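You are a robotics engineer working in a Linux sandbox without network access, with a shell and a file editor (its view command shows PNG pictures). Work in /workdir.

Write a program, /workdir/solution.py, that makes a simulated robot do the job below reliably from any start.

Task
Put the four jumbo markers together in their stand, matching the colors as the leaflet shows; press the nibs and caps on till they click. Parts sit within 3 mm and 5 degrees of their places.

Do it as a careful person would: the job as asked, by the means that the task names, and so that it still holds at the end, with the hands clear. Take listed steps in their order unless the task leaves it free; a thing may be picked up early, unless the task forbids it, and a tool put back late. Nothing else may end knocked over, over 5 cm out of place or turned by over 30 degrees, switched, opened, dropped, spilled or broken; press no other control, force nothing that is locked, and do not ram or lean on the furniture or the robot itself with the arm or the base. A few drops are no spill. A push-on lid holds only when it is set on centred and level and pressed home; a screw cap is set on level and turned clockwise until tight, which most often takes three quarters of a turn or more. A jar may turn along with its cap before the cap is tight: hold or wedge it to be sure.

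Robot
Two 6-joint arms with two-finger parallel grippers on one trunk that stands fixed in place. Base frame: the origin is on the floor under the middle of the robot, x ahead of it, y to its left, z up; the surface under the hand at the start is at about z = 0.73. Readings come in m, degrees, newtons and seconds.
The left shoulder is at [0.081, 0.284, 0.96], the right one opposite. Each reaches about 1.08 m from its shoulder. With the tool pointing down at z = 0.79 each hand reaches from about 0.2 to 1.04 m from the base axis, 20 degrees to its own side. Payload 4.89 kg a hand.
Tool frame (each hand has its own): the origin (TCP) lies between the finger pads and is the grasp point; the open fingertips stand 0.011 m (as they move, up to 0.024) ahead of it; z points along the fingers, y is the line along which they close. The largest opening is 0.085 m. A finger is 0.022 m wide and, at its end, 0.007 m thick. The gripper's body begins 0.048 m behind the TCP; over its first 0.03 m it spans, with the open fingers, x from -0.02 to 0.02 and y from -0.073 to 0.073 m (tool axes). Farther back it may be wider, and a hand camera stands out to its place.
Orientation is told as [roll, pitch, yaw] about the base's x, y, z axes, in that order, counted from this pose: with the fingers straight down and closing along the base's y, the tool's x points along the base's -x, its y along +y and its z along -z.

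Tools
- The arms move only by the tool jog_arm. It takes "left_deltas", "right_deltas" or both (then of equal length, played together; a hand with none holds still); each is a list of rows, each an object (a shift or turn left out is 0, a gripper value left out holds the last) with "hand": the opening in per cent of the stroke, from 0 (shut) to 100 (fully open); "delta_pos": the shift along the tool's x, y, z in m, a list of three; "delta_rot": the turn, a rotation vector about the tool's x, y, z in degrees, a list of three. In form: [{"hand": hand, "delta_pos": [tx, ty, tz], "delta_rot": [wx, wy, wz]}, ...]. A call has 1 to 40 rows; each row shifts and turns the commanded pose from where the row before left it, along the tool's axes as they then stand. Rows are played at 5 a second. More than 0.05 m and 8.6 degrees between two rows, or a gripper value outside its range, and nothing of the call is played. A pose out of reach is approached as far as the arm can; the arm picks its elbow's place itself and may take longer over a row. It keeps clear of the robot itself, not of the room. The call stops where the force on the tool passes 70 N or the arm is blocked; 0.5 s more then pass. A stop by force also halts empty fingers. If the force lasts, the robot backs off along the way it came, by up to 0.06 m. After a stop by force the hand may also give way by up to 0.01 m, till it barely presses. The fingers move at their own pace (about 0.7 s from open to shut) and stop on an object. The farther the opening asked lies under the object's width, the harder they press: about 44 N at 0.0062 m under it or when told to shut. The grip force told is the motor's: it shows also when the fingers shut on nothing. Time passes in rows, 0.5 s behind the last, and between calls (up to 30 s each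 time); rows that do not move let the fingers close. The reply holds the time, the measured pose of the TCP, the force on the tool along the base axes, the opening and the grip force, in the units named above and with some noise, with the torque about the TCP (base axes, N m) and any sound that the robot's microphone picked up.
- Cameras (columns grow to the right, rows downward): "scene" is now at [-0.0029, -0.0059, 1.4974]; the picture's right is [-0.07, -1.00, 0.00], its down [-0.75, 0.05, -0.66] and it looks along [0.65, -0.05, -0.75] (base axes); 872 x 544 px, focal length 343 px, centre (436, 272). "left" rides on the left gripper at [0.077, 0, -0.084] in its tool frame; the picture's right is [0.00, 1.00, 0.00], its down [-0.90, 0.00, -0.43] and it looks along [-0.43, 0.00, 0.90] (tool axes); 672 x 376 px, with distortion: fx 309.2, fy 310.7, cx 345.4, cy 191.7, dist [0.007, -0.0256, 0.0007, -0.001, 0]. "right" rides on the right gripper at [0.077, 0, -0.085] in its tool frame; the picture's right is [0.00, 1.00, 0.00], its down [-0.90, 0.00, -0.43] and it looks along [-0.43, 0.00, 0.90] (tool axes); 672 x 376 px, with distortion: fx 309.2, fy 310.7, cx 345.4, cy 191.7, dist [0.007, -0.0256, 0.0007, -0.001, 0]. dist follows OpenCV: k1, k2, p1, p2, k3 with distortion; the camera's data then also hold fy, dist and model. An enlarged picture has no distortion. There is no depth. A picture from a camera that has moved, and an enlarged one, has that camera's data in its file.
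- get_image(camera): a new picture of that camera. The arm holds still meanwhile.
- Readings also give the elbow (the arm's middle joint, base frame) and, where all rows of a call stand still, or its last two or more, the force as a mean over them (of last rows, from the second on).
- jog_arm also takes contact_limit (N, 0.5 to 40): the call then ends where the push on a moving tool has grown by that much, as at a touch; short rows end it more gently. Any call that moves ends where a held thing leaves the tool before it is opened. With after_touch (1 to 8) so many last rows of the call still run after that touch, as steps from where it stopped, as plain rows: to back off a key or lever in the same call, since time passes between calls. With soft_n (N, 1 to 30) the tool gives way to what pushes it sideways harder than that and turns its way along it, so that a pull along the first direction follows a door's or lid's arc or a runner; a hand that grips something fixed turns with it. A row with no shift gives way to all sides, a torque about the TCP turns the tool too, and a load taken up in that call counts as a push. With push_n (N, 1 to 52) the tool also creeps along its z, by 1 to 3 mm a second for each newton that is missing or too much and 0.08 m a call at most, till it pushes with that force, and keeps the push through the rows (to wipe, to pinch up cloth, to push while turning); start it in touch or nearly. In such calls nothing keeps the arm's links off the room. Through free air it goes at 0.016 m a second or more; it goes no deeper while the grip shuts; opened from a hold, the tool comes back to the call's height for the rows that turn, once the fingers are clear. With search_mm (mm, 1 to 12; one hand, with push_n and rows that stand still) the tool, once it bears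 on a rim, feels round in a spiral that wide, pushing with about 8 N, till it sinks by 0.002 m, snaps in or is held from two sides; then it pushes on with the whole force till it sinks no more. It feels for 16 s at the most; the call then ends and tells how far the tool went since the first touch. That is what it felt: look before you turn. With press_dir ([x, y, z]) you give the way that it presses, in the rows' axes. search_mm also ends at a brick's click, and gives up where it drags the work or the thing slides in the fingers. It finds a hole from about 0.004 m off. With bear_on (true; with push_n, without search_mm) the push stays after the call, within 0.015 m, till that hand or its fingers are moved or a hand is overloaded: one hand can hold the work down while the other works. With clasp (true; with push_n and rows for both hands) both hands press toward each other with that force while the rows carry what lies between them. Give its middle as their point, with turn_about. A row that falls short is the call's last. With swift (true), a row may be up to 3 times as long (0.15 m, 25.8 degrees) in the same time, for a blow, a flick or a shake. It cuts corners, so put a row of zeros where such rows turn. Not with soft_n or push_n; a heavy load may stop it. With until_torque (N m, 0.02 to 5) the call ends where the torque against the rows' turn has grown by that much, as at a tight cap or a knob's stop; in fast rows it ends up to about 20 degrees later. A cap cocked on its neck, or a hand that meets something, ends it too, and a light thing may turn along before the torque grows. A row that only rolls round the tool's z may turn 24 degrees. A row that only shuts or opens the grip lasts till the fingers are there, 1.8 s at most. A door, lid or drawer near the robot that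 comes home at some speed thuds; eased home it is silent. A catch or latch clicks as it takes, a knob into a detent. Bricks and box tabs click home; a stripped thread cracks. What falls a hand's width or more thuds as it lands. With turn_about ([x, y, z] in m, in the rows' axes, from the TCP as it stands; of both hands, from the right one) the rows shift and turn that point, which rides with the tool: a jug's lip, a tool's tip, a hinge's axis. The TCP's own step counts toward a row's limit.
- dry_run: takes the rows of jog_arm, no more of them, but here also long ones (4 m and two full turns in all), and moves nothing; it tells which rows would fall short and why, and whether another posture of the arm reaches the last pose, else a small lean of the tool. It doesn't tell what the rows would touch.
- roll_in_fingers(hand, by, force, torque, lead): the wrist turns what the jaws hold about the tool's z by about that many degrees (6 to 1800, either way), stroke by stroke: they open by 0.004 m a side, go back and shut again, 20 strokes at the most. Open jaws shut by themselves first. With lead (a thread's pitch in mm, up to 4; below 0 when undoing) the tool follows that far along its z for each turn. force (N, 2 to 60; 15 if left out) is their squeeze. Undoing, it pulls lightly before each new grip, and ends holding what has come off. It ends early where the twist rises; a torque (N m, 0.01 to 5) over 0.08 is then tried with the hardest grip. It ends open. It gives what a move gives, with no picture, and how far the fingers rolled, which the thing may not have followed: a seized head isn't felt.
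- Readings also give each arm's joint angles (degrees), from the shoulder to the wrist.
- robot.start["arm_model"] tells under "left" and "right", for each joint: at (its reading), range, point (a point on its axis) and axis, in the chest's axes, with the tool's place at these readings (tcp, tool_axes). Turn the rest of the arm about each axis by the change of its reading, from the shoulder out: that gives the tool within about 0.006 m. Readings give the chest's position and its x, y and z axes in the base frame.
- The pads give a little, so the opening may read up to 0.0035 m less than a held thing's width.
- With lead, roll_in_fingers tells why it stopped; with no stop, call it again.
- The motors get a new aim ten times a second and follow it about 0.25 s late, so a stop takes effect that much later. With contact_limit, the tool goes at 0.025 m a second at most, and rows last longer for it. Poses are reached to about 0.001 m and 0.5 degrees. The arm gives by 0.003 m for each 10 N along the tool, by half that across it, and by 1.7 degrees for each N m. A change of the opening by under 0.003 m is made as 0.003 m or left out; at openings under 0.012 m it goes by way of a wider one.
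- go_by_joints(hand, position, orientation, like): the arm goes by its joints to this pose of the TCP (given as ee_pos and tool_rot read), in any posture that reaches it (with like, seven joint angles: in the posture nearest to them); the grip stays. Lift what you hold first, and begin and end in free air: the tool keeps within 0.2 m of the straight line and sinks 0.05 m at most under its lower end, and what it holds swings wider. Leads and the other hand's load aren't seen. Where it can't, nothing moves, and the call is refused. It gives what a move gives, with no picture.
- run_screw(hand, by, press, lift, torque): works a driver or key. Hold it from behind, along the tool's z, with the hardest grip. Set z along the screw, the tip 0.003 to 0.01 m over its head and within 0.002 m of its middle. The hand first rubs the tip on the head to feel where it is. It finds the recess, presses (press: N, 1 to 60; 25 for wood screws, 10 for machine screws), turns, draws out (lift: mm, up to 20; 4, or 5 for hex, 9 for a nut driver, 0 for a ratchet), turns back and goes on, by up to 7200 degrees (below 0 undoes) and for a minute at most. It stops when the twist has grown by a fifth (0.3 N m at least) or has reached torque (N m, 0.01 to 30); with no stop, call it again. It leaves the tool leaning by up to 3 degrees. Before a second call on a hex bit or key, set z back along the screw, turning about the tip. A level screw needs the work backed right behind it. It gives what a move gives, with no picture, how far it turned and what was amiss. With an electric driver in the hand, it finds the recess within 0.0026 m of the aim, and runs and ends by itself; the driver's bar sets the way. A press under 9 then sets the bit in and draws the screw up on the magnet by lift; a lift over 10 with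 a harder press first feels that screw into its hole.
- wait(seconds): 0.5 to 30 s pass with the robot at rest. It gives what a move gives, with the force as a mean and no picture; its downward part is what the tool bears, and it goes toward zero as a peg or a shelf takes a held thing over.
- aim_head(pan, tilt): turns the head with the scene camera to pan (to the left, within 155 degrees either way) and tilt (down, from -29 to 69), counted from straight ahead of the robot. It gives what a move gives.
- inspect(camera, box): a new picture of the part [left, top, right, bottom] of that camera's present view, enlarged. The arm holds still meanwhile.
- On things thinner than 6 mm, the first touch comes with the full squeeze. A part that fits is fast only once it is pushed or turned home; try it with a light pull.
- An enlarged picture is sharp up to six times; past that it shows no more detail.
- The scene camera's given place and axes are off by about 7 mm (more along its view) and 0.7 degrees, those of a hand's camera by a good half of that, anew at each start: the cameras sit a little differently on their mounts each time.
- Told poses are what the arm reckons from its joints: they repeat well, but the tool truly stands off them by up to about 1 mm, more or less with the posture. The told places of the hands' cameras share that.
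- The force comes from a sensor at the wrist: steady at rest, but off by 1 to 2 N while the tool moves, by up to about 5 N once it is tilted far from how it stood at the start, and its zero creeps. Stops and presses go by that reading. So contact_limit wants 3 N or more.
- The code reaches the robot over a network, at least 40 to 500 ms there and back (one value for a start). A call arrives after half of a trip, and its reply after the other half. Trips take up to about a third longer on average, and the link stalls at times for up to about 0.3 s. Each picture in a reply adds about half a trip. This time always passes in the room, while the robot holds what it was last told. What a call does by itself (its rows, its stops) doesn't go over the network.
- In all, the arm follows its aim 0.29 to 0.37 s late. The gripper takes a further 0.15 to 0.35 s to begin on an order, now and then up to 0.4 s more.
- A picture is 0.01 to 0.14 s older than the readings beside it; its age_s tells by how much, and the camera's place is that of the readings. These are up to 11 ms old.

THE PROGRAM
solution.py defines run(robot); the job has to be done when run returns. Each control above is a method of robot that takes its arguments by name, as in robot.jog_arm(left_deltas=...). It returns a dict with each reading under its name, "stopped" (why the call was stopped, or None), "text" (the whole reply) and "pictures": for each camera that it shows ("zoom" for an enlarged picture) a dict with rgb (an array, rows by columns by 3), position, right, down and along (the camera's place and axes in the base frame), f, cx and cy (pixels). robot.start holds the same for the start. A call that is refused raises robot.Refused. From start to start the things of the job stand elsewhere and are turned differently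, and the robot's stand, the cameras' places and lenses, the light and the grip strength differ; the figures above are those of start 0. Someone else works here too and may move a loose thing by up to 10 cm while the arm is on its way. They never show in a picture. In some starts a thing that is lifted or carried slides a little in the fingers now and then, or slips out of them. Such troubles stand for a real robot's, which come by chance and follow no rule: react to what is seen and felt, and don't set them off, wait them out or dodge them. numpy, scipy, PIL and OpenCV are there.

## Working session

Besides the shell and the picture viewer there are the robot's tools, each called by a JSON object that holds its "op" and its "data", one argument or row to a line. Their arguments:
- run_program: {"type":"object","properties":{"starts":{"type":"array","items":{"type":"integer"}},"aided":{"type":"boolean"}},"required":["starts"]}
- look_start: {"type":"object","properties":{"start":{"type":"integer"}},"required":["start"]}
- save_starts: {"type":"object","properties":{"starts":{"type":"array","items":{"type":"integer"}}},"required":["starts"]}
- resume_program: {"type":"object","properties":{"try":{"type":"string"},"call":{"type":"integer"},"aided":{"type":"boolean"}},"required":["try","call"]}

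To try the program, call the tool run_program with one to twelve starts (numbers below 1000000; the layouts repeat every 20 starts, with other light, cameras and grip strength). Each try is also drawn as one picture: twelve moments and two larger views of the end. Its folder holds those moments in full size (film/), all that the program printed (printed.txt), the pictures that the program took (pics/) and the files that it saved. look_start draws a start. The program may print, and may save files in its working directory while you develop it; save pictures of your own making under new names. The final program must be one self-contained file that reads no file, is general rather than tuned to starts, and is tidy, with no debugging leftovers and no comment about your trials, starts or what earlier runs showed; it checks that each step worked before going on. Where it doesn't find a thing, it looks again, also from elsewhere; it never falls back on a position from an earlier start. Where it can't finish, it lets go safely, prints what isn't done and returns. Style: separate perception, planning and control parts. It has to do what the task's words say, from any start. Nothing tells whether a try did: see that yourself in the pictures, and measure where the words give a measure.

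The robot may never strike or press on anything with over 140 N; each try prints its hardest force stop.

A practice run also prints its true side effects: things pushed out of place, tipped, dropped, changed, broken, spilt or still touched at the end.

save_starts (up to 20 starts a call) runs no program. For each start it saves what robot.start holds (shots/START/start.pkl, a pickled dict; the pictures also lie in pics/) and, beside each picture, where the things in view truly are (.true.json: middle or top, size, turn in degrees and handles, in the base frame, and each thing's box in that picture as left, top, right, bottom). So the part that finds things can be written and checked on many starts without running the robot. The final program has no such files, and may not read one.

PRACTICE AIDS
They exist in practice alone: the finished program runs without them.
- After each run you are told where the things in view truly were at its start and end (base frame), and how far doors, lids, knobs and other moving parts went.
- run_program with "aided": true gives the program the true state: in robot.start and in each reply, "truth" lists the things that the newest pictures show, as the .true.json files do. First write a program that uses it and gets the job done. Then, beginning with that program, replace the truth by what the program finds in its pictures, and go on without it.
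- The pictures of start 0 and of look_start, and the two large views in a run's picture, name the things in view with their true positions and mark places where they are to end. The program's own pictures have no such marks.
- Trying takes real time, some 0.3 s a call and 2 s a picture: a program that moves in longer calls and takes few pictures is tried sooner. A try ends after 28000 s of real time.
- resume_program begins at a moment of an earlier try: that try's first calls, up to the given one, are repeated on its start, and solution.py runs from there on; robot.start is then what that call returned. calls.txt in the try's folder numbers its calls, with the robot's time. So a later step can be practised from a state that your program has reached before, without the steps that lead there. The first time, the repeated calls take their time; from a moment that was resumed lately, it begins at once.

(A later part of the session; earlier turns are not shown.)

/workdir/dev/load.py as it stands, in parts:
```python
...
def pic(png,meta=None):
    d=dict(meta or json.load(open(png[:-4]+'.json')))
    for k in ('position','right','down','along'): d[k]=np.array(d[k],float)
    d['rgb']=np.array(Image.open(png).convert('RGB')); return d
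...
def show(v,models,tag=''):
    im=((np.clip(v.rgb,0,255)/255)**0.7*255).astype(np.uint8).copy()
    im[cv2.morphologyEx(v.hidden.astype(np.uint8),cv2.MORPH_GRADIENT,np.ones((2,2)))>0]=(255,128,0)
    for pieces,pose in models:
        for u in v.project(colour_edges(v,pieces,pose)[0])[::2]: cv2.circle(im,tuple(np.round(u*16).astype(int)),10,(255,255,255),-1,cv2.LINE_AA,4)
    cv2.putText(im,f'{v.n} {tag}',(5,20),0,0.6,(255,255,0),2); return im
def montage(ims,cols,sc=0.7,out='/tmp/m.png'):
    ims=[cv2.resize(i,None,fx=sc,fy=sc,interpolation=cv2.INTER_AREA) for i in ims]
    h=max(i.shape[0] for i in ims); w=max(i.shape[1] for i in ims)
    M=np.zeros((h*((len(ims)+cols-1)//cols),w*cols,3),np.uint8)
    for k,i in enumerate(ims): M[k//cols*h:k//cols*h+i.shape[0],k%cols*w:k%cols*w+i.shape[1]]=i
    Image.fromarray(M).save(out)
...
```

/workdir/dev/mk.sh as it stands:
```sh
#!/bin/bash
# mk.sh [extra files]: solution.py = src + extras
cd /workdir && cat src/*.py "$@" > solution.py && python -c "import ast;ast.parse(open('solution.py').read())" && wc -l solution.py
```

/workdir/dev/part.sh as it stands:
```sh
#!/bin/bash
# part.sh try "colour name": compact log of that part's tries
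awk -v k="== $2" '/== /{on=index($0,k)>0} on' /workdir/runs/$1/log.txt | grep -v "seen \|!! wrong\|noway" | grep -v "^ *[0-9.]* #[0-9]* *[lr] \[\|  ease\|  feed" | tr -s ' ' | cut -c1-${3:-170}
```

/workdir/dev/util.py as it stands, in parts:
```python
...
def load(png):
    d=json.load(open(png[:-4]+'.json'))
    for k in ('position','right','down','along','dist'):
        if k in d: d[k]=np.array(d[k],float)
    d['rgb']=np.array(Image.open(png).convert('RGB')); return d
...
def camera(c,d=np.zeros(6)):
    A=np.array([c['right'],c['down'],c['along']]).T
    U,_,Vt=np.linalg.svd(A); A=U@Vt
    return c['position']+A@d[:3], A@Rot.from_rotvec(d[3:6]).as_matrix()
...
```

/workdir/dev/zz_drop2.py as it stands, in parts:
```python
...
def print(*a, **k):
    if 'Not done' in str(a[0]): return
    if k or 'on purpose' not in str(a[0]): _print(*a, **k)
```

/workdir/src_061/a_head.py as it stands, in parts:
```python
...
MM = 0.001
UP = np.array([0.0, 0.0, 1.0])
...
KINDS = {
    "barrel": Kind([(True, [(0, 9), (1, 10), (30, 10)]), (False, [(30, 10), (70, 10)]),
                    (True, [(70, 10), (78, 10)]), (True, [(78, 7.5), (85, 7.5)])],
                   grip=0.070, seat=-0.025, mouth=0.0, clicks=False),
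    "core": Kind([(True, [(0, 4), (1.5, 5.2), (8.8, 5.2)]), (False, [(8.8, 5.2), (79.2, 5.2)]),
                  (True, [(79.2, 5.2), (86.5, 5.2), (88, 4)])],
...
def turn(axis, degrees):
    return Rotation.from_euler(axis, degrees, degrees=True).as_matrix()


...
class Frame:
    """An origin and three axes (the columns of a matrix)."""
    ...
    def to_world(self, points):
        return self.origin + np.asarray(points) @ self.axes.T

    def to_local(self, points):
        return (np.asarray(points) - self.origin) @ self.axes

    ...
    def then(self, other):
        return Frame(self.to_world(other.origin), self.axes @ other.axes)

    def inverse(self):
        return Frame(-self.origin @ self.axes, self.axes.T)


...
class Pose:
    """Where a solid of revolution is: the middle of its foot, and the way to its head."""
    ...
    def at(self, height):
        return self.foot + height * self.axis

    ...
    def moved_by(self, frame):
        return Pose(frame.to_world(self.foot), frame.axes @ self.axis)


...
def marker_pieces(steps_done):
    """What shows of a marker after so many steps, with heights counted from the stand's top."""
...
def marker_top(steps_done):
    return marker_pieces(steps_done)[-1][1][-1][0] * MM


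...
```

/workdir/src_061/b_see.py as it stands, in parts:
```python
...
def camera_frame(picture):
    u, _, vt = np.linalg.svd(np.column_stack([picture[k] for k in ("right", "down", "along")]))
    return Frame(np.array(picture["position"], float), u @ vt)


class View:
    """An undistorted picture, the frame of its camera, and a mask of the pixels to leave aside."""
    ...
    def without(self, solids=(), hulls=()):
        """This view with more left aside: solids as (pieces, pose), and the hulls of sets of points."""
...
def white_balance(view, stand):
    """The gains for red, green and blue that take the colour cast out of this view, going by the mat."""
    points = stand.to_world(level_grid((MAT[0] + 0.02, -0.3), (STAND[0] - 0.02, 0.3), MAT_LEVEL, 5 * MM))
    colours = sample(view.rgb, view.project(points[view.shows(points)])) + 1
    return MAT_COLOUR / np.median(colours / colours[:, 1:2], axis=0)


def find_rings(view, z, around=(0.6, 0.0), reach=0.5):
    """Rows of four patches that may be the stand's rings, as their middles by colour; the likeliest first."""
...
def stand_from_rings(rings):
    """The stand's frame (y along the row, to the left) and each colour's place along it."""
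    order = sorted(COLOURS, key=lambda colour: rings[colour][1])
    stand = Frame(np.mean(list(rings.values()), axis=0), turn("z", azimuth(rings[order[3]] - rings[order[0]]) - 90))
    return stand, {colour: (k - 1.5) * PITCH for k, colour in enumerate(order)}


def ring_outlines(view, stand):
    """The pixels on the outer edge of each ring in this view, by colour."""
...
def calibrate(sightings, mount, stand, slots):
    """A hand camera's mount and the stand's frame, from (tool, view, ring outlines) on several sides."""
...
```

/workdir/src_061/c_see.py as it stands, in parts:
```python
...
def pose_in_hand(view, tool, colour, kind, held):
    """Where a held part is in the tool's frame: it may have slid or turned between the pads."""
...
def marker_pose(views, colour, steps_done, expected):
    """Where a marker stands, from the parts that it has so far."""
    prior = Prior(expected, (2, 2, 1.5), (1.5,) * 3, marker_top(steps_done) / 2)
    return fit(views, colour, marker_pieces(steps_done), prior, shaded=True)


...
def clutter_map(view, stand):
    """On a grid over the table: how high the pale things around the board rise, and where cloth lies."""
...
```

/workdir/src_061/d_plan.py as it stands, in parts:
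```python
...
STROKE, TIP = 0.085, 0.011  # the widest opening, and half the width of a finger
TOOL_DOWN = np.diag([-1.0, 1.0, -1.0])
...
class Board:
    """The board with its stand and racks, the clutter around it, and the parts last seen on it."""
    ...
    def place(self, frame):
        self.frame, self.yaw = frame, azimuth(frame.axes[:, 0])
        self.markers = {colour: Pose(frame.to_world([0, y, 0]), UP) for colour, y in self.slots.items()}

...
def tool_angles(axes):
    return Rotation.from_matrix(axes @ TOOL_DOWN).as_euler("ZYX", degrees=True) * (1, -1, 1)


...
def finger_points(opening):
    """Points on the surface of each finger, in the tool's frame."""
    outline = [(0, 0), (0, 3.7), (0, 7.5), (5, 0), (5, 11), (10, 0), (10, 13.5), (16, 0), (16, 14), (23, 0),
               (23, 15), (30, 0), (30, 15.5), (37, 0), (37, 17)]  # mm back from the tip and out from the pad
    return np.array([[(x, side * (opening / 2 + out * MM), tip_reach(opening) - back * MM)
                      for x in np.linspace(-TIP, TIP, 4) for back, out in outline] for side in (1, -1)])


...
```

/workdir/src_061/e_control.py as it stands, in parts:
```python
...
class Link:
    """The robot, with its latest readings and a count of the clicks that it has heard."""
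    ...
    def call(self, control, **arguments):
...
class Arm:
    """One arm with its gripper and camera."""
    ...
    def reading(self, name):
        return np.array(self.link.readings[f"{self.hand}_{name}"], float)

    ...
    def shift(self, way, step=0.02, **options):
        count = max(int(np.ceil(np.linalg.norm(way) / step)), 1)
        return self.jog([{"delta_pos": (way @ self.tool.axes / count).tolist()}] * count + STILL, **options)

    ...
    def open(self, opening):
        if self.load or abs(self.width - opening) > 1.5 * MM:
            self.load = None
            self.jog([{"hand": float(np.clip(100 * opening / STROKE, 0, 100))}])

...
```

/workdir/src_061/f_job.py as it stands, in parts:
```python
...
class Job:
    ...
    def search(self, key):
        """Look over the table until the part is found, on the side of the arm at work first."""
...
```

```bash
cd /workdir && cat > dev/t60.py <<'E'
from load import *
import os
class Plain:
    """Rebuilds the views of a plain try (left hand)."""
    def __init__(s,d,start,hand='left'):
        s.D=d+'/pics/'; st=pickle.load(open(f'/workdir/shots/{start}/start.pkl','rb'))
        tool=Frame(np.array(st[hand+'_ee_pos'],float),turn('xyz',st[hand+'_tool_rot'])@TOOL_DOWN)
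        s.told=tool.inverse().then(camera_frame(st['pictures'][hand])); s.mount=s.told; s.gains=np.ones(3)
        s.nums=sorted(int(f.split('_')[0]) for f in os.listdir(s.D) if f.endswith('zoom.png'))
        sp=pic(s.D+'004_scene.png'); v=View(sp,camera_frame(sp)); stand,slots=stand_from_rings(next(find_rings(v,0.777)))
        s.board=Board(stand,slots,*clutter_map(v,stand)); sight=[]
        for n in s.nums[1:7]:
            if n==s.nums[1]: s.gains=white_balance(s.view(n,STROKE),stand); continue
            v=s.view(n,STROKE); o=ring_outlines(v,stand)
            if len(o)>2: sight.append((s.tool(n),v,o))
            if len(sight)>=4:
                s.mount,stand,err=calibrate(sight,s.told,stand,slots); print('cal',n,err*1000,stand.origin*1000); break
        s.board.place(stand)
    def tool(s,n): return camera_frame(pic(s.D+f'{n:03d}_zoom.png')).then(s.told.inverse())
    def view(s,n,width):
        t=s.tool(n); v=View(pic(s.D+f'{n:03d}_zoom.png'),t.then(s.mount),s.gains); v.n=n
        return v.without(hulls=t.to_world(finger_points(width)))
if __name__=='__main__':
    P=Plain('/workdir/runs/061_start614',614); b=P.board; k=KINDS['nib']; ims=[]
    B=lambda p:b.frame.to_local(p)*1000
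    for col,hi,lo in (('yellow',410,412),('green',458,460),('blue',538,540),('blue',617,619)):
        t=P.tool(hi); marker=b.markers[col]; top=marker.at(marker_top(2))
        print(col,'tool',tool_angles(t.axes),tool_angles(P.tool(lo).axes))
        guess=Pose(top+0.055*UP,UP).moved_by(t.inverse())
        high=P.view(hi,0.019)
        held,share=pose_in_hand(high.without([(marker_pieces(2),marker)]),t,col,k,guess)
        print('  guess',guess.foot*1000,np.degrees(guess.axis),'\n  held',held.foot*1000,np.degrees(held.axis),round(share,2))
        l=P.tool(lo); used=Pose(top+0.015*UP,UP).moved_by(l.inverse()); print('  used ~',used.foot*1000,np.degrees(used.axis))
        low=P.view(lo,0.019)
        h2,s2=pose_in_hand(low.without([(marker_pieces(2),marker)]),l,col,k,held); print('  low ',h2.foot*1000,np.degrees(h2.axis),round(s2,2))
        views=[high.without([(k.pieces,held.moved_by(t))]),low.without([(k.pieces,held.moved_by(l))])]
        m,share=marker_pose(views,col,2,marker); print('  marker',B(m.at(k.mouth)),np.degrees(m.axis[:2]),round(share,2),'cams',B(high.camera.origin),B(low.camera.origin))
        ims+=[show(high,[(k.pieces,held.moved_by(t)),(marker_pieces(2),m)]),show(low,[(k.pieces,held.moved_by(l)),(marker_pieces(2),m)])]
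    montage(ims,2,1.0)
E
cd dev && python t60.py
```

```text
cal 22 0.052053075093332415 [666.8 -94.8 777.6]
yellow tool [ 0.2 44.7  0.1] [-0.  42.7  0.4]
  guess [-0.3 -1.1 27.4] [-40.3   0.1 -40.7] 
  held [ 0.2 -0.5 27.3] [-38.3   0.7 -42.6] 0.87
  used ~ [-0.3 -1.3 26.9] [-38.9   0.3 -42.1]
  low  [ 0.9 -0.4 27.5] [-41.1   0.5 -39.9] 0.98
  marker [-1.4 28.7 60.4] [-0.4  0.5] 0.87 cams [-133.    28.4  157.6] [-131.4   28.3  121.9]
green tool [-0.2 54.7  0.4] [-0.2 54.7  0.4]
  guess [ 3.5  1.1 23. ] [-46.8   0.2 -33.1] 
  held [ 2.3  0.3 21.5] [-47.   -0.3 -32.8] 0.97
  used ~ [ 0.6  0.8 22.6] [-46.8   0.2 -33.1]
  low  [ 2.6 -0.1 21.2] [-47.   -0.1 -32.8] 1.0
  marker [ -0.9 -28.2  60.5] [-1.  0.] 0.92 cams [-130.6  -29.6  134.7] [-132.   -29.2   92.1]
blue tool [-0.3 62.3  0.8] [ 0.5 67.2 -0.4]
  guess [-0.5 -0.  20.9] [-50.7   0.4 -26.6] 
  held [ 2.6 -0.1 20.3] [-52.9  -0.2 -22.1] 0.97
  used ~ [ 1.6 -1.  21.1] [-52.8  -0.2 -22.2]
  low  [ 2.9 -0.1 20. ] [-53.1  -0.2 -21.4] 0.98
  marker [ -1.2 -83.5  60.2] [ 0.3 -0.1] 0.93 cams [-130.7  -84.9  112.7] [-128.4  -83.4   63.7]
blue tool [ 0.1 67.7  0.2] [ 0.1 67.7  0.2]
  guess [ 3.1 -0.2 21.3] [-53.    0.1 -21.7] 
  held [ 2.6 -0.2 20.2] [-53.   -0.2 -21.8] 0.97
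  used ~ [ 2.7 -0.4 20.4] [-53.    0.1 -21.7]
  low  [ 2.8 -0.1 20. ] [-53.1  -0.2 -21.5] 1.0
  marker [ -0.5 -83.6  60.2] [ 0.4 -0.1] 0.92 cams [-127.8  -84.5  104. ] [-127.1  -84.3   63.3]
```

```bash
cd /workdir && sed -n 1,14p src/d_plan.py; sed -n 150,190p src/d_plan.py; sed -n 258,385p src/d_plan.py
```

```text
# ======================================================================================
# Planning
# ======================================================================================

STROKE, TIP = 0.085, 0.011  # the widest opening, and half the width of a finger
TOOL_DOWN = np.diag([-1.0, 1.0, -1.0])
TRAVEL_ROOM, GRASP_ROOM = 12 * MM, 1.2 * MM
RISES = np.array([0, 0.03, 0.06, 0.1, 0.15, 0.22])  # how far a way may rise over its higher end
GOOD_BITE, LEAST_BITE = 3.5 * MM, 1.5 * MM
PLAYS = (14 * MM, 9 * MM, 5.5 * MM)  # how much wider than a part the fingers open, the roomiest first
ROLLS, DRAGS = np.arange(0.004, 0.033, 0.004), np.geomspace(0.025, 0.33, 8)  # how far a part may be nudged


        return (np.min(gaps, axis=0) - radii).min()


def tool_axes(yaw, tilt=0.0, roll=0.0):
    """Fingers down, then tilted (above 0 the camera's side goes down) and turned about the vertical."""
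    return turn("ZYX", [yaw, -tilt, roll]) @ TOOL_DOWN


def tool_angles(axes):
    return Rotation.from_matrix(axes @ TOOL_DOWN).as_euler("ZYX", degrees=True) * (1, -1, 1)


def tip_reach(opening):
    """How far the fingertips stand ahead of the TCP: they swing forward as they close."""
    return np.sqrt(0.0575 ** 2 - (opening / 2 - 0.0057) ** 2) - 0.033


def finger_points(opening):
    """Points on the surface of each finger, in the tool's frame."""
    outline = [(0, 0), (0, 3.7), (0, 7.5), (5, 0), (5, 11), (10, 0), (10, 13.5), (16, 0), (16, 14), (23, 0),
               (23, 15), (30, 0), (30, 15.5), (37, 0), (37, 17)]  # mm back from the tip and out from the pad
    return np.array([[(x, side * (opening / 2 + out * MM), tip_reach(opening) - back * MM)
                      for x in np.linspace(-TIP, TIP, 4) for back, out in outline] for side in (1, -1)])


def hand_spheres(opening, load=None):
    """The gripper, and the (kind, pose) that it holds, as rows of x, y, z, radius in the tool's frame."""
    tip, inner = tip_reach(opening), opening / 2
    spheres = [(*point, 0) for point in finger_points(opening).reshape(-1, 3)]
    spheres += [(x, side * (inner + 0.018), tip - back, 0.015) for side in (1, -1)
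                for x in (-0.007, 0.007) for back in (0.05, 0.062)]
    spheres += [(0, side * 0.045, z, 0.022) for side in (1, -1) for z in (-0.06, -0.08)]
    spheres += [(0, 0, z, 0.044) for z in (-0.09, -0.115, -0.14, -0.17, -0.2)]
    spheres += [(0.083, 0, -0.096, 0.024), (0.055, 0, -0.115, 0.022)]  # the camera and its bracket
    spheres += [(-0.04, 0, z, 0.032) for z in (-0.097, -0.123)]
    if load:
        kind, pose = load
        spheres += [(*pose.at(h), kind.radius) for h in np.linspace(0.5 * kind.radius, kind.length - kind.radius, 6)]
    return np.array(spheres, float)




@dataclass
class Grasp:
    """A way to take a part, told relative to the part so that it can follow a better measurement."""
    kind: Kind
    width: float  # of the part between the pads
    play: float  # how much wider the fingers open
    height: float  # of the point on the part's axis that the pads take
    depth: float  # how far below that point they reach
    yaw: float  # from the part's own azimuth; for a standing part, from the base's x
    tilt: float = 0.0
    roll: float = 0.0
    aside: float = 0.0  # level, across the line along which the fingers close

    @property
    def opening(self):
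        return self.width + self.play

    def tool(self, pose):
        standing = abs(pose.axis[2]) > 0.9
        yaw = self.yaw + (0 if standing else azimuth(pose.axis))
        lowest = np.array([TIP * np.clip(self.tilt / 20, -1, 1), 0, tip_reach(self.width)])
        axes, beside = tool_axes(yaw, self.tilt, self.roll), np.array([self.aside, 0, self.depth])
        return Frame(pose.at(self.height) - axes @ (lowest + beside @ tool_axes(0, self.tilt)), axes)

    def ready(self, pose):
        """Where the hand waits above the part."""
        above = max(pose.foot[2], pose.at(self.kind.length)[2]) - pose.at(self.height)[2]
        return self.tool(pose).shifted(UP * max(0.045, above + 0.03))

    def held(self, pose, tool):
        """The part's pose in the tool's frame, once the pads have centred it."""
        pose = pose.moved_by(tool.inverse())
        axis = unit(pose.axis * ((0, 1, 0) if abs(pose.axis[1]) > 0.7 else (1, 0, 1)))
        return Pose(pose.at(self.height) * (1, 0, 1) - self.height * axis, axis)

    def bite(self, pose):
        """How long a piece of the part's widest section lies well within the pads; a poor bite squeezes it out."""
        x, _, z = self.tool(pose).to_local(pose.at(np.arange(*self.kind.widest, MM)[:, None])).T
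        rim = self.width / 10
        return np.sum((np.abs(x) < TIP - rim) & (z < tip_reach(self.width) - rim)) * MM

    def is_free(self, hand, pose, obstacles):
        tool, spheres = self.tool(pose), hand_spheres(self.opening)
        return all(clearance(hand, tool.shifted(UP * rise), spheres, obstacles) > GRASP_ROOM
                   for rise in (0, 0.005, 0.012, 0.02, 0.03, 0.045))


def direct_grasps(kind, pose, board):
    """Grasps from which the part can be set upright on its marker, the best first."""
    width, lean = 2 * kind.radius, angle_between(pose.axis, UP)
    if pose.axis[2] > 0.9:
        return [Grasp(kind, width, play, max(kind.grip, 0.014), 0.01, board.yaw + yaw)
                for play in PLAYS for yaw in (0, 30, -30, 60, -60, 90, -90)]
    return [Grasp(kind, width, play, kind.grip, kind.radius - 2 * MM, yaw, hold - lean)
            for play in PLAYS for yaw in (0, 6, -6) for hold in (45, 55, 35, 62) if abs(hold - lean) < 60]


def other_grasps(kind, pose, board):
    """Grasps that only serve to lay the part down where there is more room, the best first."""
    width, depth = 2 * kind.radius, kind.radius - 2 * MM
    if abs(pose.axis[2]) > 0.9:
        return [Grasp(kind, width, play, kind.length / 2, 0.008, board.yaw + yaw, tilt)
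                for play in PLAYS for tilt in (-55, 35) for yaw in range(-120, 121, 30)]
    heights = np.interp((0.5, 0.25, 0.75, 0, 1), (0, 1), kind.widest)
    sides = [Grasp(kind, width, play, height, depth - abs(roll) / 57 * (width + play + 0.012) / 2, yaw, tilt, roll)
             for rolls in ((0,), (7, -7), (13, -13)) for height in heights for play in PLAYS
             for tilt in (0, -25, 25, -45) for roll in rolls for yaw in (0, 180)]
    ends = [Grasp(kind, kind.length, play, kind.length / 2, depth, yaw, tilt, aside=aside * MM)
            for tilt in (0, -12, 12, -25, 25, -45) for play in PLAYS for yaw in (90, -90)
            for aside in np.array([0, 4, -4]) + np.clip(0.45 * tilt, -9, 9)
            if kind.length + play < STROKE]
    return sides + ends


def tool_for(held, goal, yaw):
    """The tool frame that brings a part held so (in the tool's frame) to the goal pose."""
    in_hand = np.degrees(np.arctan2(-held.axis[0], -held.axis[2]))
    wanted = np.degrees(np.arctan2(goal.axis @ heading(yaw), goal.axis[2]))
    axes = tool_axes(yaw, wrap(in_hand - wanted) if abs(held.axis[1]) < 0.7 else 0)
    axes = Rotation.align_vectors([goal.axis], [axes @ held.axis])[0].as_matrix() @ axes
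    return Frame(goal.foot - axes @ held.foot, axes)


def seating_yaws(hand, kind, held, colour, board):
    """The yaws with which a part held so can be brought down on its marker."""
    obstacles, spheres = Obstacles(board, [colour]), hand_spheres(2 * kind.radius + PLAYS[0])
    for yaw in board.yaw - HANDS[hand] * np.array([0, 20, -20, 40, -40, 60]):
        tool = tool_for(held, Pose(board.markers[colour].at(kind.seat), UP), yaw)
        if all(clearance(hand, tool.shifted(UP * rise), spheres, obstacles) > 3 * MM for rise in (0, 0.04, 0.1)):
            yield yaw


def lay_downs(hand, grasp, held, board):
    """Tool frames that lay a held part on a free spot of the mat, where it can be taken anew."""
    kind, obstacles, spheres = grasp.kind, Obstacles(board), hand_spheres(grasp.opening)
    for y, way in itertools.product((0.22, 0.15, 0.29, 0.08, 0.0), (0, -45, 45, -90, 90)):
        axis = heading(board.yaw + way)
        middle = board.frame.to_world([-0.125, y * HANDS[hand], MAT_LEVEL + kind.radius])
        pose = Pose(middle - axis * kind.length / 2, axis)
        spine = pose.at(np.linspace(0, kind.length, 8)[:, None]) + 0.012 * UP
        if obstacles.clearance(spine, np.zeros(8)) < kind.radius + 0.011:
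            continue
        if not direct_grasps(kind, pose, board)[0].is_free(hand, pose, obstacles):
            continue
        for rise, yaw in itertools.product((0, 3 * MM, 6 * MM), (0, 180)):
            tool = tool_for(held, pose, azimuth(axis) + yaw).shifted(UP * rise)
            if angle_between(tool.axes[:, 2], -UP) < 62 and clearance(hand, tool, spheres, obstacles) > 0:
                yield tool
                break


def pick_plans(part, board, strict=True):
    """(hand, grasp, whether it leads straight to the marker) for a loose part, the best first."""
    kind, obstacles = KINDS[part.name], Obstacles(board, [(part.name, part.colour)], strict)
    for direct, grasps in ((True, direct_grasps), (False, other_grasps)):
        for hand, grasp in itertools.product(board.hands_for(part.pose.at(kind.grip)), grasps(kind, part.pose, board)):
            firm = direct or grasp.bite(part.pose) > (GOOD_BITE if strict else LEAST_BITE)
            if firm and grasp.is_free(hand, part.pose, obstacles):
                held = grasp.held(part.pose, grasp.tool(part.pose))
                onward = (seating_yaws(hand, kind, held, part.colour, board) if direct
                          else lay_downs(hand, grasp, held, board))
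                if next(onward, None) is not None:
                    yield hand, grasp, direct


@dataclass
```

View /tmp/m.png

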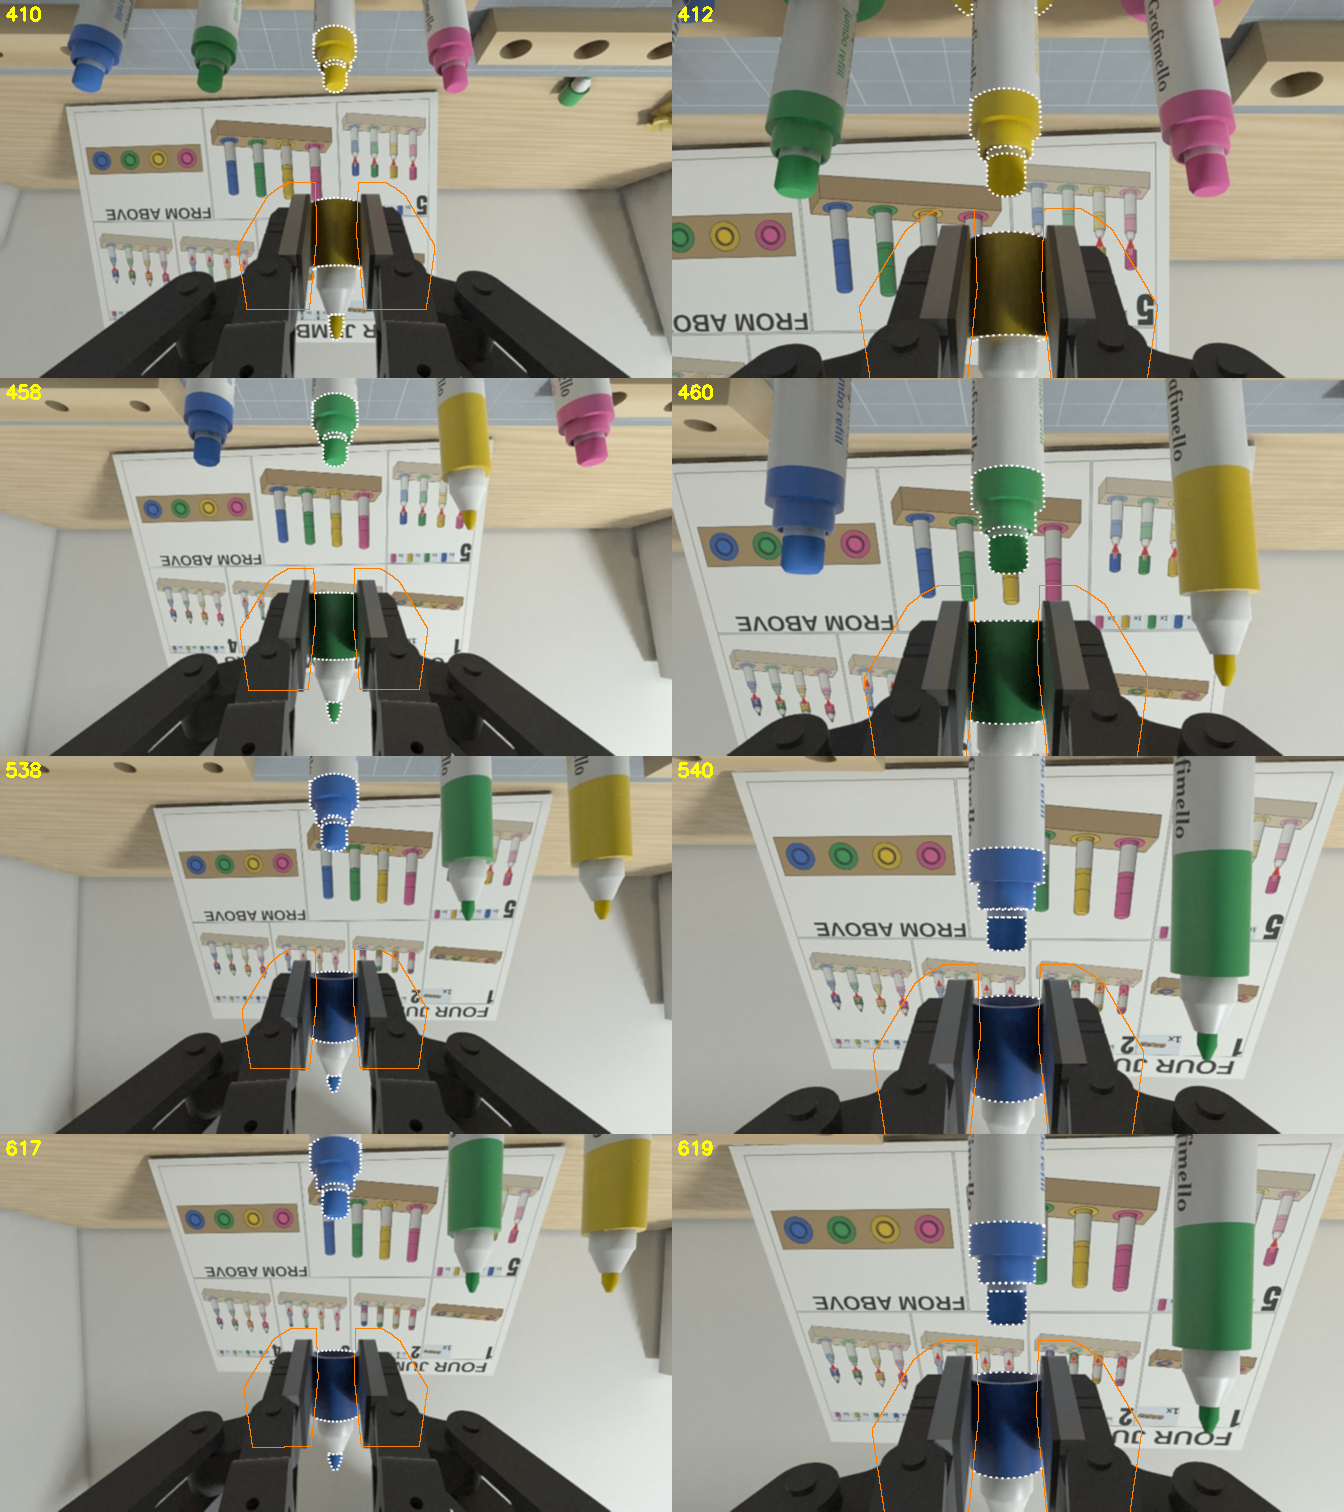

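```bash
cd /workdir && cat > dev/zz_probe614.py <<'E'


def run(robot):
    np.set_printoptions(precision=2, suppress=True, linewidth=200)
    link = Link.__new__(Link); link.robot, link.readings, link.clicks = robot, robot.start, 0
    arm = Arm.__new__(Arm); arm.link, arm.hand, arm.load, arm.offset = link, "left", None, np.zeros(3)
    def state(tag):
        r = link.call("get_image", camera="left")
        t = r["truth"]; t = t["things"] if isinstance(t, dict) else t
        out = [f"{x['name'].split()[-1]} {np.array(x['centre']) * 1000} t{x['tilt']}" for x in t if x["name"].startswith("blue") and "cap" not in x["name"]]
        print(tag, arm.tool.origin * 1000, tool_angles(arm.tool.axes), "F", arm.force, "T", arm.reading("torque"), "w %.1f" % (arm.width * 1000), "|", " ; ".join(out), "clicks", link.clicks)
        return t
    t = state("start"); print([x for x in t if x["name"].startswith("blue")]); print(link.readings["left_joint angles"], link.readings["left_elbow"])
    f0 = arm.force
    for k in range(22):
        arm.shift(-(2 if k < 5 else 1) * MM * UP); state(f"down{k}")
        if (arm.force - f0)[2] > 14: break
    for k in range(12):
        arm.shift(2 * MM * UP); state(f"up{k}")
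E
dev/mk.sh dev/zz_probe614.py
```

```text
1989 solution.py
```

{"op": "resume_program", "data": {
  "try": "061_start614",
  "call": 497,
  "aided": true
}}

```text
start 614: the program ran to its end; ended at 773 s after 59 calls; force stops 0; side effects: jm barrel blue is still touched; jm nib blue is still touched; picture: runs/063_start614/film.png
truly, at the start (base frame, m): pink jumbo barrel middle [0.735, 0.178, 0.789], turned -90.0 degrees; pink ink core middle [0.735, -0.424, 0.791], turned -90.0 degrees; yellow jumbo barrel middle [0.735, 0.066, 0.789], turned -90.0 degrees; yellow ink core middle [0.735, -0.256, 0.791], turned -90.0 degrees; green jumbo barrel middle [0.735, 0.234, 0.789], turned -90.0 degrees; green ink core middle [0.735, -0.368, 0.791], turned -90.0 degrees; blue jumbo barrel middle [0.735, 0.122, 0.789], turned -90.0 degrees; blue ink core middle [0.735, -0.312, 0.791], turned -90.0 degrees; pink jumbo nib middle [0.554, 0.11, 0.757], turned 19.0 degrees; pink jumbo cap middle [0.579, -0.24, 0.757], turned 9.0 degrees; yellow jumbo nib middle [0.521, 0.248, 0.757], turned 13.0 degrees; yellow jumbo cap middle [0.549, -0.416, 0.757], turned 25.0 degrees; green jumbo nib middle [0.825, 0.183, 0.74], turned -81.0 degrees; green jumbo cap middle [0.682, -0.4, 0.757], turned 90.0 degrees; blue jumbo nib middle [0.656, 0.316, 0.74], turned 93.0 degrees; blue jumbo cap middle [0.52, -0.459, 0.757], turned 32.0 degrees
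truly, at the end (base frame, m): pink jumbo barrel middle [0.664, -0.012, 0.794], turned -92.0 degrees; pink ink core middle [0.664, -0.011, 0.804], turned -89.0 degrees; yellow jumbo barrel middle [0.664, -0.067, 0.794], turned -90.0 degrees; green jumbo barrel middle [0.665, -0.123, 0.794], turned -89.0 degrees; blue jumbo barrel middle [0.664, -0.179, 0.811], turned -90.0 degrees; pink jumbo cap middle [0.582, -0.239, 0.757], turned 15.0 degrees; yellow jumbo nib middle [0.664, -0.067, 0.854], turned 170.0 degrees; yellow jumbo cap middle [0.55, -0.415, 0.757], turned 30.0 degrees; green jumbo nib middle [0.665, -0.123, 0.854], turned 153.0 degrees; green jumbo cap middle [0.682, -0.398, 0.757], turned 79.0 degrees; blue jumbo nib middle [0.663, -0.179, 0.876], turned -179.0 degrees; blue jumbo cap middle [0.522, -0.458, 0.757], turned 27.0 degrees; beech marker stand middle [0.665, -0.095, 0.762], turned -90.0 degrees; jumbo marker board middle [0.64, -0.095, 0.751], turned -90.0 degrees; jumbo marker leaflet middle [0.957, -0.157, 0.863], turned -85.0 degrees
own16 [ 646.5 -178.7  847.8] [ 0.8 68.1 -0.6] F [-1.  -3.4 14.3] T [ 0.13 -0.23  0.5 ] w 20.1 | barrel [ 664. -179.  794.] t0 ; core [ 664. -179.  804.] t1 ; nib [ 663. -179.  860.] t1 clicks 0
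up0 [ 647.  -178.9  848. ] [ 0.5 67.9 -0.3] F [-1.8 -3.2 11. ] T [ 0.13 -0.17  0.51] w 20.1 | barrel [ 664. -179.  794.] t0 ; core [ 665. -179.  804.] t0 ; nib [ 664. -179.  860.] t0 clicks 0
up1 [ 646.8 -179.   848.1] [ 0.3 67.7 -0.1] F [-1.4 -3.4  7.2] T [ 0.14 -0.13  0.54] w 20.1 | barrel [ 664. -179.  794.] t0 ; core [ 665. -179.  804.] t0 ; nib [ 664. -179.  860.] t0 clicks 0
up2 [ 646.5 -178.5  848.2] [ 0.3 67.6 -0.2] F [-1.2 -3.5  3.2] T [ 0.18 -0.06  0.56] w 20.1 | barrel [ 664. -179.  794.] t0 ; core [ 664. -179.  804.] t1 ; nib [ 663. -179.  860.] t0 clicks 0
up3 [ 647.2 -178.5  849.1] [ 0.3 67.5 -0.2] F [-0.9 -3.2 -0.5] T [ 0.13 -0.02  0.5 ] w 20.1 | barrel [ 665. -179.  795.] t0 ; core [ 665. -179.  805.] t0 ; nib [ 664. -179.  861.] t0 clicks 0
up4 [ 647.3 -178.6  851.2] [ 0.3 67.5 -0.2] F [-1.7 -3.3 -0.9] T [ 0.14 -0.11  0.52] w 20.1 | barrel [ 665. -179.  797.] t0 ; core [ 665. -179.  807.] t0 ; nib [ 664. -179.  863.] t0 clicks 0
up5 [ 647.2 -178.6  853. ] [ 0.3 67.5 -0.2] F [-0.9 -3.7 -1.2] T [ 0.17 -0.1   0.55] w 20.1 | barrel [ 665. -179.  799.] t0 ; core [ 665. -179.  809.] t0 ; nib [ 664. -179.  865.] t0 clicks 0
up6 [ 647.4 -178.6  855. ] [ 0.3 67.5 -0.2] F [-0.6 -3.2 -1. ] T [ 0.13 -0.08  0.48] w 20.1 | barrel [ 665. -179.  801.] t0 ; core [ 665. -179.  811.] t0 ; nib [ 664. -179.  867.] t0 clicks 0
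up7 [ 647.5 -178.7  857.1] [ 0.3 67.5 -0.2] F [-0.6 -3.2 -0.6] T [ 0.14 -0.02  0.49] w 20.1 | barrel [ 665. -179.  803.] t0 ; core [ 665. -179.  813.] t0 ; nib [ 664. -179.  869.] t0 clicks 0
up8 [ 647.4 -178.6  858.9] [ 0.3 67.5 -0.2] F [-0.8 -3.8 -0.9] T [ 0.17 -0.07  0.56] w 20.1 | barrel [ 665. -179.  805.] t0 ; core [ 665. -179.  815.] t0 ; nib [ 664. -179.  870.] t0 clicks 0
up9 [ 647.5 -178.5  860.6] [ 0.3 67.5 -0.2] F [-0.8 -3.5 -0.7] T [ 0.15 -0.04  0.5 ] w 20.1 | barrel [ 665. -179.  807.] t0 ; core [ 665. -179.  817.] t0 ; nib [ 664. -179.  872.] t0 clicks 0
up10 [ 646.5 -178.7  862.7] [ 0.3 67.5 -0.2] F [-1.  -3.4 -0.8] T [ 0.15 -0.06  0.5 ] w 20.1 | barrel [ 664. -179.  809.] t0 ; core [ 664. -179.  819.] t1 ; nib [ 663. -179.  874.] t0 clicks 0
up11 [ 646.3 -178.5  864.7] [ 0.3 67.5 -0.2] F [-1.7 -3.3 -0.5] T [ 0.15 -0.07  0.48] w 20.1 | barrel [ 664. -179.  811.] t0 ; core [ 664. -179.  821.] t1 ; nib [ 663. -179.  876.] t0 clicks 0
```

```bash
cd /workdir && dev/mk.sh && cat runs/063_start614/printed.txt | cut -c1-420 | head -22; ls runs | tail -4
```

```text
1970 solution.py
start [ 646.6 -178.4  862.5] [-0.1 67.3  0.3] F [-1.  -3.3 -0.4] T [ 0.14 -0.03  0.52] w 20.1 | barrel [ 664. -178.  794.] t0 ; core [ 665. -178.  804.] t0 ; nib [ 663. -179.  874.] t0 clicks 0
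[{'name': 'blue jumbo barrel', 'centre': [0.664, -0.178, 0.794], 'size': [0.02, 0.02, 0.085], 'yaw': -90.0, 'tilt': 0, 'foot_top_z': [0.752, 0.837]}, {'name': 'blue ink core', 'centre': [0.665, -0.178, 0.804], 'size': [0.011, 0.011, 0.088], 'yaw': -88.0, 'tilt': 0, 'foot_top_z': [0.76, 0.848]}, {'name': 'blue jumbo nib', 'centre': [0.663, -0.179, 0.874], 'size': [0.02, 0.02, 0.048], 'yaw': -179.0, 'tilt': 0, 'foot_to
[47.8, 61.5, 0.0, 76.7, 196.2, 133.3, 23.0] [0.3058, 0.1392, 1.163]
down0 [ 646.5 -178.5  860.7] [-0.1 67.3  0.3] F [-1.  -3.7  0.2] T [0.16 0.03 0.57] w 20.1 | barrel [ 664. -178.  794.] t0 ; core [ 665. -178.  804.] t0 ; nib [ 663. -179.  872.] t0 clicks 0
down1 [ 646.4 -178.4  858.8] [-0.1 67.3  0.3] F [-1.6 -3.4 -0.1] T [ 0.16 -0.04  0.53] w 20.1 | barrel [ 664. -178.  794.] t0 ; core [ 665. -178.  804.] t0 ; nib [ 663. -179.  870.] t0 clicks 0
down2 [ 646.4 -178.3  856.7] [-0.1 67.3  0.3] F [-1.1 -3.3 -0.7] T [ 0.14 -0.09  0.52] w 20.1 | barrel [ 664. -178.  794.] t0 ; core [ 665. -178.  804.] t0 ; nib [ 663. -179.  868.] t0 clicks 0
down3 [ 646.6 -178.6  854.7] [-0.1 67.3  0.3] F [-1.3 -3.8 -0.1] T [ 0.17 -0.02  0.58] w 20.1 | barrel [ 664. -178.  794.] t0 ; core [ 665. -178.  804.] t0 ; nib [ 663. -179.  866.] t0 clicks 0
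down4 [ 646.6 -178.4  852.6] [-0.1 67.4  0.3] F [-0.9 -2.8 -0.1] T [0.11 0.   0.46] w 20.1 | barrel [ 664. -178.  794.] t0 ; core [ 665. -178.  804.] t0 ; nib [ 663. -179.  864.] t0 clicks 0
down5 [ 646.7 -178.7  851.9] [-0.1 67.3  0.3] F [-0.9 -3.2  0.1] T [0.14 0.03 0.5 ] w 20.1 | barrel [ 664. -178.  794.] t0 ; core [ 665. -178.  804.] t0 ; nib [ 663. -179.  863.] t0 clicks 0
down6 [ 646.5 -178.5  850.8] [-0.1 67.3  0.3] F [-1.  -3.1 -0.3] T [ 0.14 -0.02  0.49] w 20.1 | barrel [ 664. -178.  794.] t0 ; core [ 665. -178.  804.] t0 ; nib [ 663. -179.  862.] t0 clicks 0
down7 [ 646.6 -178.6  850. ] [-0.1 67.3  0.3] F [-1.9 -3.1 -0.3] T [ 0.13 -0.08  0.49] w 20.1 | barrel [ 664. -178.  794.] t0 ; core [ 665. -178.  804.] t0 ; nib [ 663. -179.  861.] t0 clicks 0
down8 [ 646.5 -178.5  849.4] [-0.2 67.4  0.3] F [-1.3 -2.9  1.1] T [ 0.14 -0.08  0.47] w 20.1 | barrel [ 664. -178.  794.] t0 ; core [ 664. -178.  804.] t0 ; nib [ 663. -179.  861.] t0 clicks 0
down9 [ 646.4 -178.5  849.2] [-0.2 67.5  0.4] F [-1.3 -2.4  2.7] T [ 0.13 -0.07  0.43] w 20.1 | barrel [ 664. -178.  794.] t0 ; core [ 664. -178.  804.] t1 ; nib [ 663. -179.  861.] t0 clicks 0
down10 [ 646.7 -178.4  849. ] [-0.1 67.6  0.4] F [-1.3 -3.   4.5] T [ 0.21 -0.13  0.53] w 20.1 | barrel [ 664. -178.  794.] t0 ; core [ 664. -178.  804.] t0 ; nib [ 663. -179.  860.] t0 clicks 0
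down11 [ 646.5 -178.3  848.9] [-0.1 67.7  0.4] F [-1.1 -2.9  6.5] T [ 0.23 -0.15  0.54] w 20.1 | barrel [ 664. -178.  794.] t0 ; core [ 664. -178.  804.] t1 ; nib [ 663. -179.  860.] t0 clicks 0
down12 [ 647.1 -178.1  848.6] [ 0.1 67.8  0.2] F [-1.8 -2.8  8.1] T [ 0.2  -0.19  0.51] w 20.1 | barrel [ 665. -179.  794.] t1 ; core [ 665. -178.  804.] t0 ; nib [ 664. -179.  860.] t0 clicks 0
down13 [ 646.8 -178.1  848.6] [ 0.1 67.8  0.1] F [-1.4 -2.9  8.7] T [ 0.2  -0.16  0.52] w 20.1 | barrel [ 664. -179.  794.] t0 ; core [ 665. -178.  804.] t0 ; nib [ 664. -179.  860.] t0 clicks 0
down14 [ 646.6 -178.   848.5] [ 0.2 67.9  0.1] F [-1.2 -3.1 10.5] T [ 0.22 -0.22  0.55] w 20.1 | barrel [ 664. -179.  794.] t0 ; core [ 664. -178.  804.] t1 ; nib [ 663. -178.  860.] t0 clicks 0
down15 [ 646.5 -178.2  848.2] [ 0.3 68.   0. ] F [-1.  -3.1 12.7] T [ 0.22 -0.21  0.54] w 20.1 | barrel [ 664. -179.  794.] t1 ; core [ 664. -178.  804.] t1 ; nib [ 663. -178.  860.] t0 clicks 0
down16 [ 646.5 -178.7  847.8] [ 0.8 68.1 -0.6] F [-1.  -3.4 14.3] T [ 0.13 -0.23  0.5 ] w 20.1 | barrel [ 664. -179.  794.] t0 ; core [ 664. -179.  804.] t1 ; nib [ 663. -179.  860.] t1 clicks 0
up0 [ 647.  -178.9  848. ] [ 0.5 67.9 -0.3] F [-1.8 -3.2 11. ] T [ 0.13 -0.17  0.51] w 20.1 | barrel [ 664. -179.  794.] t0 ; core [ 665. -179.  804.] t0 ; nib [ 664. -179.  860.] t0 clicks 0
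up1 [ 646.8 -179.   848.1] [ 0.3 67.7 -0.1] F [-1.4 -3.4  7.2] T [ 0.14 -0.13  0.54] w 20.1 | barrel [ 664. -179.  794.] t0 ; core [ 665. -179.  804.] t0 ; nib [ 664. -179.  860.] t0 clicks 0
061_start617
061_start618
061_start619
063_start614
```

```bash
cd /workdir && cat > dev/t61.py <<'E'
import glob,re,collections
S=collections.defaultdict(lambda:[0,0,0,0]); ex=[]
for f in sorted(glob.glob('/workdir/runs/0[4-5]*/log.txt')):
    cur=None; blocks=[]
    for l in open(f):
        m=re.search(r'== (\w+) (\w+) (\d)',l)
        if m: cur=dict(name=m[2],col=m[1],rim=0,top=0,tilt=None,f=f,ins=0); blocks.append(cur)
        elif cur:
            m=re.search(r' pick \w+ .* tilt (-?\d+)',l)
            if m: cur['tilt']=int(m[1])
            if ' rim ' in l: cur['rim']+=1
            if 'top press' in l: cur['top']+=1
            if ' target ' in l: cur['ins']+=1
    for b in blocks:
        if b['ins'] and b['name'] in('nib','cap') and b['tilt'] is not None:
            h=90+b['tilt']; h=min((45,55,35,62,90),key=lambda x:abs(x-h))
            s=S[b['name'],h]; s[0]+=1; s[1]+=b['rim']>0; s[2]+=b['top']>0; s[3]+=b['ins']>1
            if b['rim']>1 or b['ins']>1: ex.append((b['f'].split('/')[-2],b['col'],b['name'],h,b['rim'],b['ins']))
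for k in sorted(S): print(k,'n, with rim touch, top press, relined',S[k])
print(ex)
E
python dev/t61.py
```

```text
('cap', 35) n, with rim touch, top press, relined [5, 0, 2, 0]
('cap', 45) n, with rim touch, top press, relined [113, 0, 0, 0]
('cap', 55) n, with rim touch, top press, relined [16, 0, 0, 0]
('cap', 62) n, with rim touch, top press, relined [4, 1, 0, 1]
('nib', 35) n, with rim touch, top press, relined [10, 1, 0, 0]
('nib', 45) n, with rim touch, top press, relined [116, 7, 0, 1]
('nib', 55) n, with rim touch, top press, relined [11, 3, 0, 0]
('nib', 62) n, with rim touch, top press, relined [2, 0, 0, 0]
[('049_start443', 'blue', 'cap', 62, 15, 3), ('053_start431', 'green', 'nib', 45, 5, 2)]
```

```bash
cd /workdir && dev/part.sh 049_start443 "blue cap" 150 | grep -v "^.\{14\}   [lr] " | head -50; echo; dev/part.sh 053_start431 "green nib" 150 | head -75
```

```text
1087.1 #733 == blue cap 0
1096.6 #739 orient blue cap [ 32.1 -415.8 -36.7] az 121 lean 90.2 0.83 [(736, 'foot', 1.0), (739, 'head', 0.26)]
1104.1 #742 pick right w 20 play 14 h 18 yaw 0 tilt -28 roll 0.0
1104.1 #743 refine 743 [ 32.4 -415.9 -36.9] az 122 lean 90.4 moved [ 0. -0.3 -0.2] 0.99 
1114.9 #749 picked w 20.0 g 42
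1120.4 #752 held 752 foot change [6.2 0.1 2.4] axis [-2.1 -0.1 -0. ] 0.82 
1122.5 #754 target 754 [ 0.2 -83.6 83.1] change [ 1.1 0.2 -0.5] lean [-0.3 -0.1] 0.88
1141.2 #767 rim [4. 2.7 0. ] foot [ 0.5 -83.9 81. ]
1156.9 #779 rim [12.1 -0.4 0. ] foot [ 1.8 -83.8 80.8]
1173.9 #792 rim [6.3 4.3 0. ] foot [ 2.3 -83.6 80.7]
1189.7 #804 rim [4.9 2.3 0. ] foot [ 2.4 -82.8 80.7]
1206.7 #817 rim [ 9.2 -2.4 0. ] foot [ 3.3 -82.5 80.8]
1215.0 #824 held 824 foot change [ 0.1 -0. 0. ] axis [-0.5 -0.4 -0. ] 0.91 
1217.0 #826 target 826 [ -1.1 -82.8 83.1] change [-1.2 0.8 -0. ] lean [-0.8 0.6] 0.87
1234.5 #838 rim [-13.3 4.9 0. ] foot [ 0.3 -83.1 81.2]
1247.5 #848 rim [ 1.3 -1. 0. ] foot [ -0.2 -82.4 80.9]
1263.1 #860 rim [-9.6 -3. 0.1] foot [ -0.4 -82.7 80.8]
1280.4 #873 rim [-13. 0.2 0. ] foot [ -1.9 -83.5 81. ]
1296.0 #885 rim [-10.7 5.3 0.1] foot [ -2.1 -82.3 81.1]
1308.4 #895 held 895 foot change [-0.2 0.1 -0.1] axis [ 0.3 -0.3 -0. ] 0.84 
1310.3 #897 target 897 [ 1.2 -83.8 83.1] change [ 2.3 -0.9 -0. ] lean [-0.4 -0. ] 0.87
1329.2 #910 rim [2.5 5.7 0. ] foot [ 1.9 -83.5 80.6]
1344.9 #922 rim [10.1 0.8 0. ] foot [ 1.9 -83.1 80.7]
1359.3 #933 rim [-3. 0.1 0. ] foot [ 2.2 -83. 80.6]
1373.7 #944 rim [4.6 3.9 0. ] foot [ 1.3 -83. 80.8]
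1388.1 #955 rim [8. 1.8 0. ] foot [ 2.5 -82.9 80.6]
1399.0 #962 SETBACK it catches on its marker
1417.3 #971 laid down
1417.3 #971 == blue cap 1
1425.5 #978 seating 975 [ -0.8 -83.9 0.2] lean [-0.1 0.2] proud None true None
1435.5 #987 orient blue cap [-145. -222.1 -19.6] az -0 lean 90.0 0.92 [(984, 'foot', 1.0), (987, 'head', 0.04)]
1442.9 #990 pick right w 20 play 14 h 18 yaw 0 tilt -45 roll 0.0
1442.9 #991 refine 991 [-145.2 -222.5 -19.6] az 1 lean 90.1 moved [-0.2 -0.2 0. ] 1.00 
1453.8 #997 picked w 19.6 g 42
1457.8 #1000 held 1000 foot change [0.8 0. 0.1] axis [-0.6 -0.2 -0. ] 1.00 
1459.8 #1002 target 1002 [ 0.2 -83.5 83.3] change [1.1 0.1 0.1] lean [-0.1 -0.1] 0.96
1489.7 #1024 seating 1021 [ -0.7 -84. 0.1] lean [-0.4 0.3] proud 0.6 true None
1493.4 #1026 end cpu 33

 729.0 #446 == green nib 0
 738.5 #452 orient green nib [ 28.6 358. -19.6] az 164 lean 89.9 0.96 err [0.8 0.3 0.4] tilt 90 
 745.7 #455 pick left w 20 play 14 h 12 yaw 0 tilt -45 roll 0.0
 745.7 #456 refine 456 [ 28.7 357.9 -19.6] az 164 lean 89.9 moved [ 0.1 -0.1 0. ] 0.99 err [1. 0.3 0.4] tilt 90
 758.3 #462 picked w 19.6 g 42
 766.1 #465 held 465 foot change [ 1. -0.1 0.6] axis [-1.6 0.2 -0. ] 0.99 err [ 0.8 -0.8 0.5] tilt 1
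 768.7 #467 target 467 [ -1.2 -28.1 60.8] change [-0.6 -0.1 1. ] lean [-0.3 0.1] 0.95
 789.8 #480 rim [-1.6 -1.2 0. ] foot [ -0.3 -28.8 60.8]
 809.7 #493 rim [ 9. -0.2 0. ] foot [ -1.2 -28.9 60.9]
 831.4 #507 rim [-0.4 -1.3 0. ] foot [ -1.1 -28.2 60.8]
 851.4 #520 rim [ 4.3 -12.6 0. ] foot [ 0.1 -28.9 60.7]
 871.6 #533 rim [-4.7 3.1 0. ] foot [ -0.8 -29.2 60.9]
 885.5 #543 held 543 foot change [ 0.1 -0.1 -0. ] axis [-0.2 0. 0. ] 0.97 err [ 0.8 -0.4 1.5] tilt 2
 887.9 #545 target 545 [ -0.9 -28.7 60.6] change [ 0.2 -0.6 -0.1] lean [-0.4 -0.2] 0.94
 930.5 #572 seating 569 [ -0.8 -28.2 0.7] lean [-0.1 -0.2] proud 0.44 true (-0.0, 0)
```

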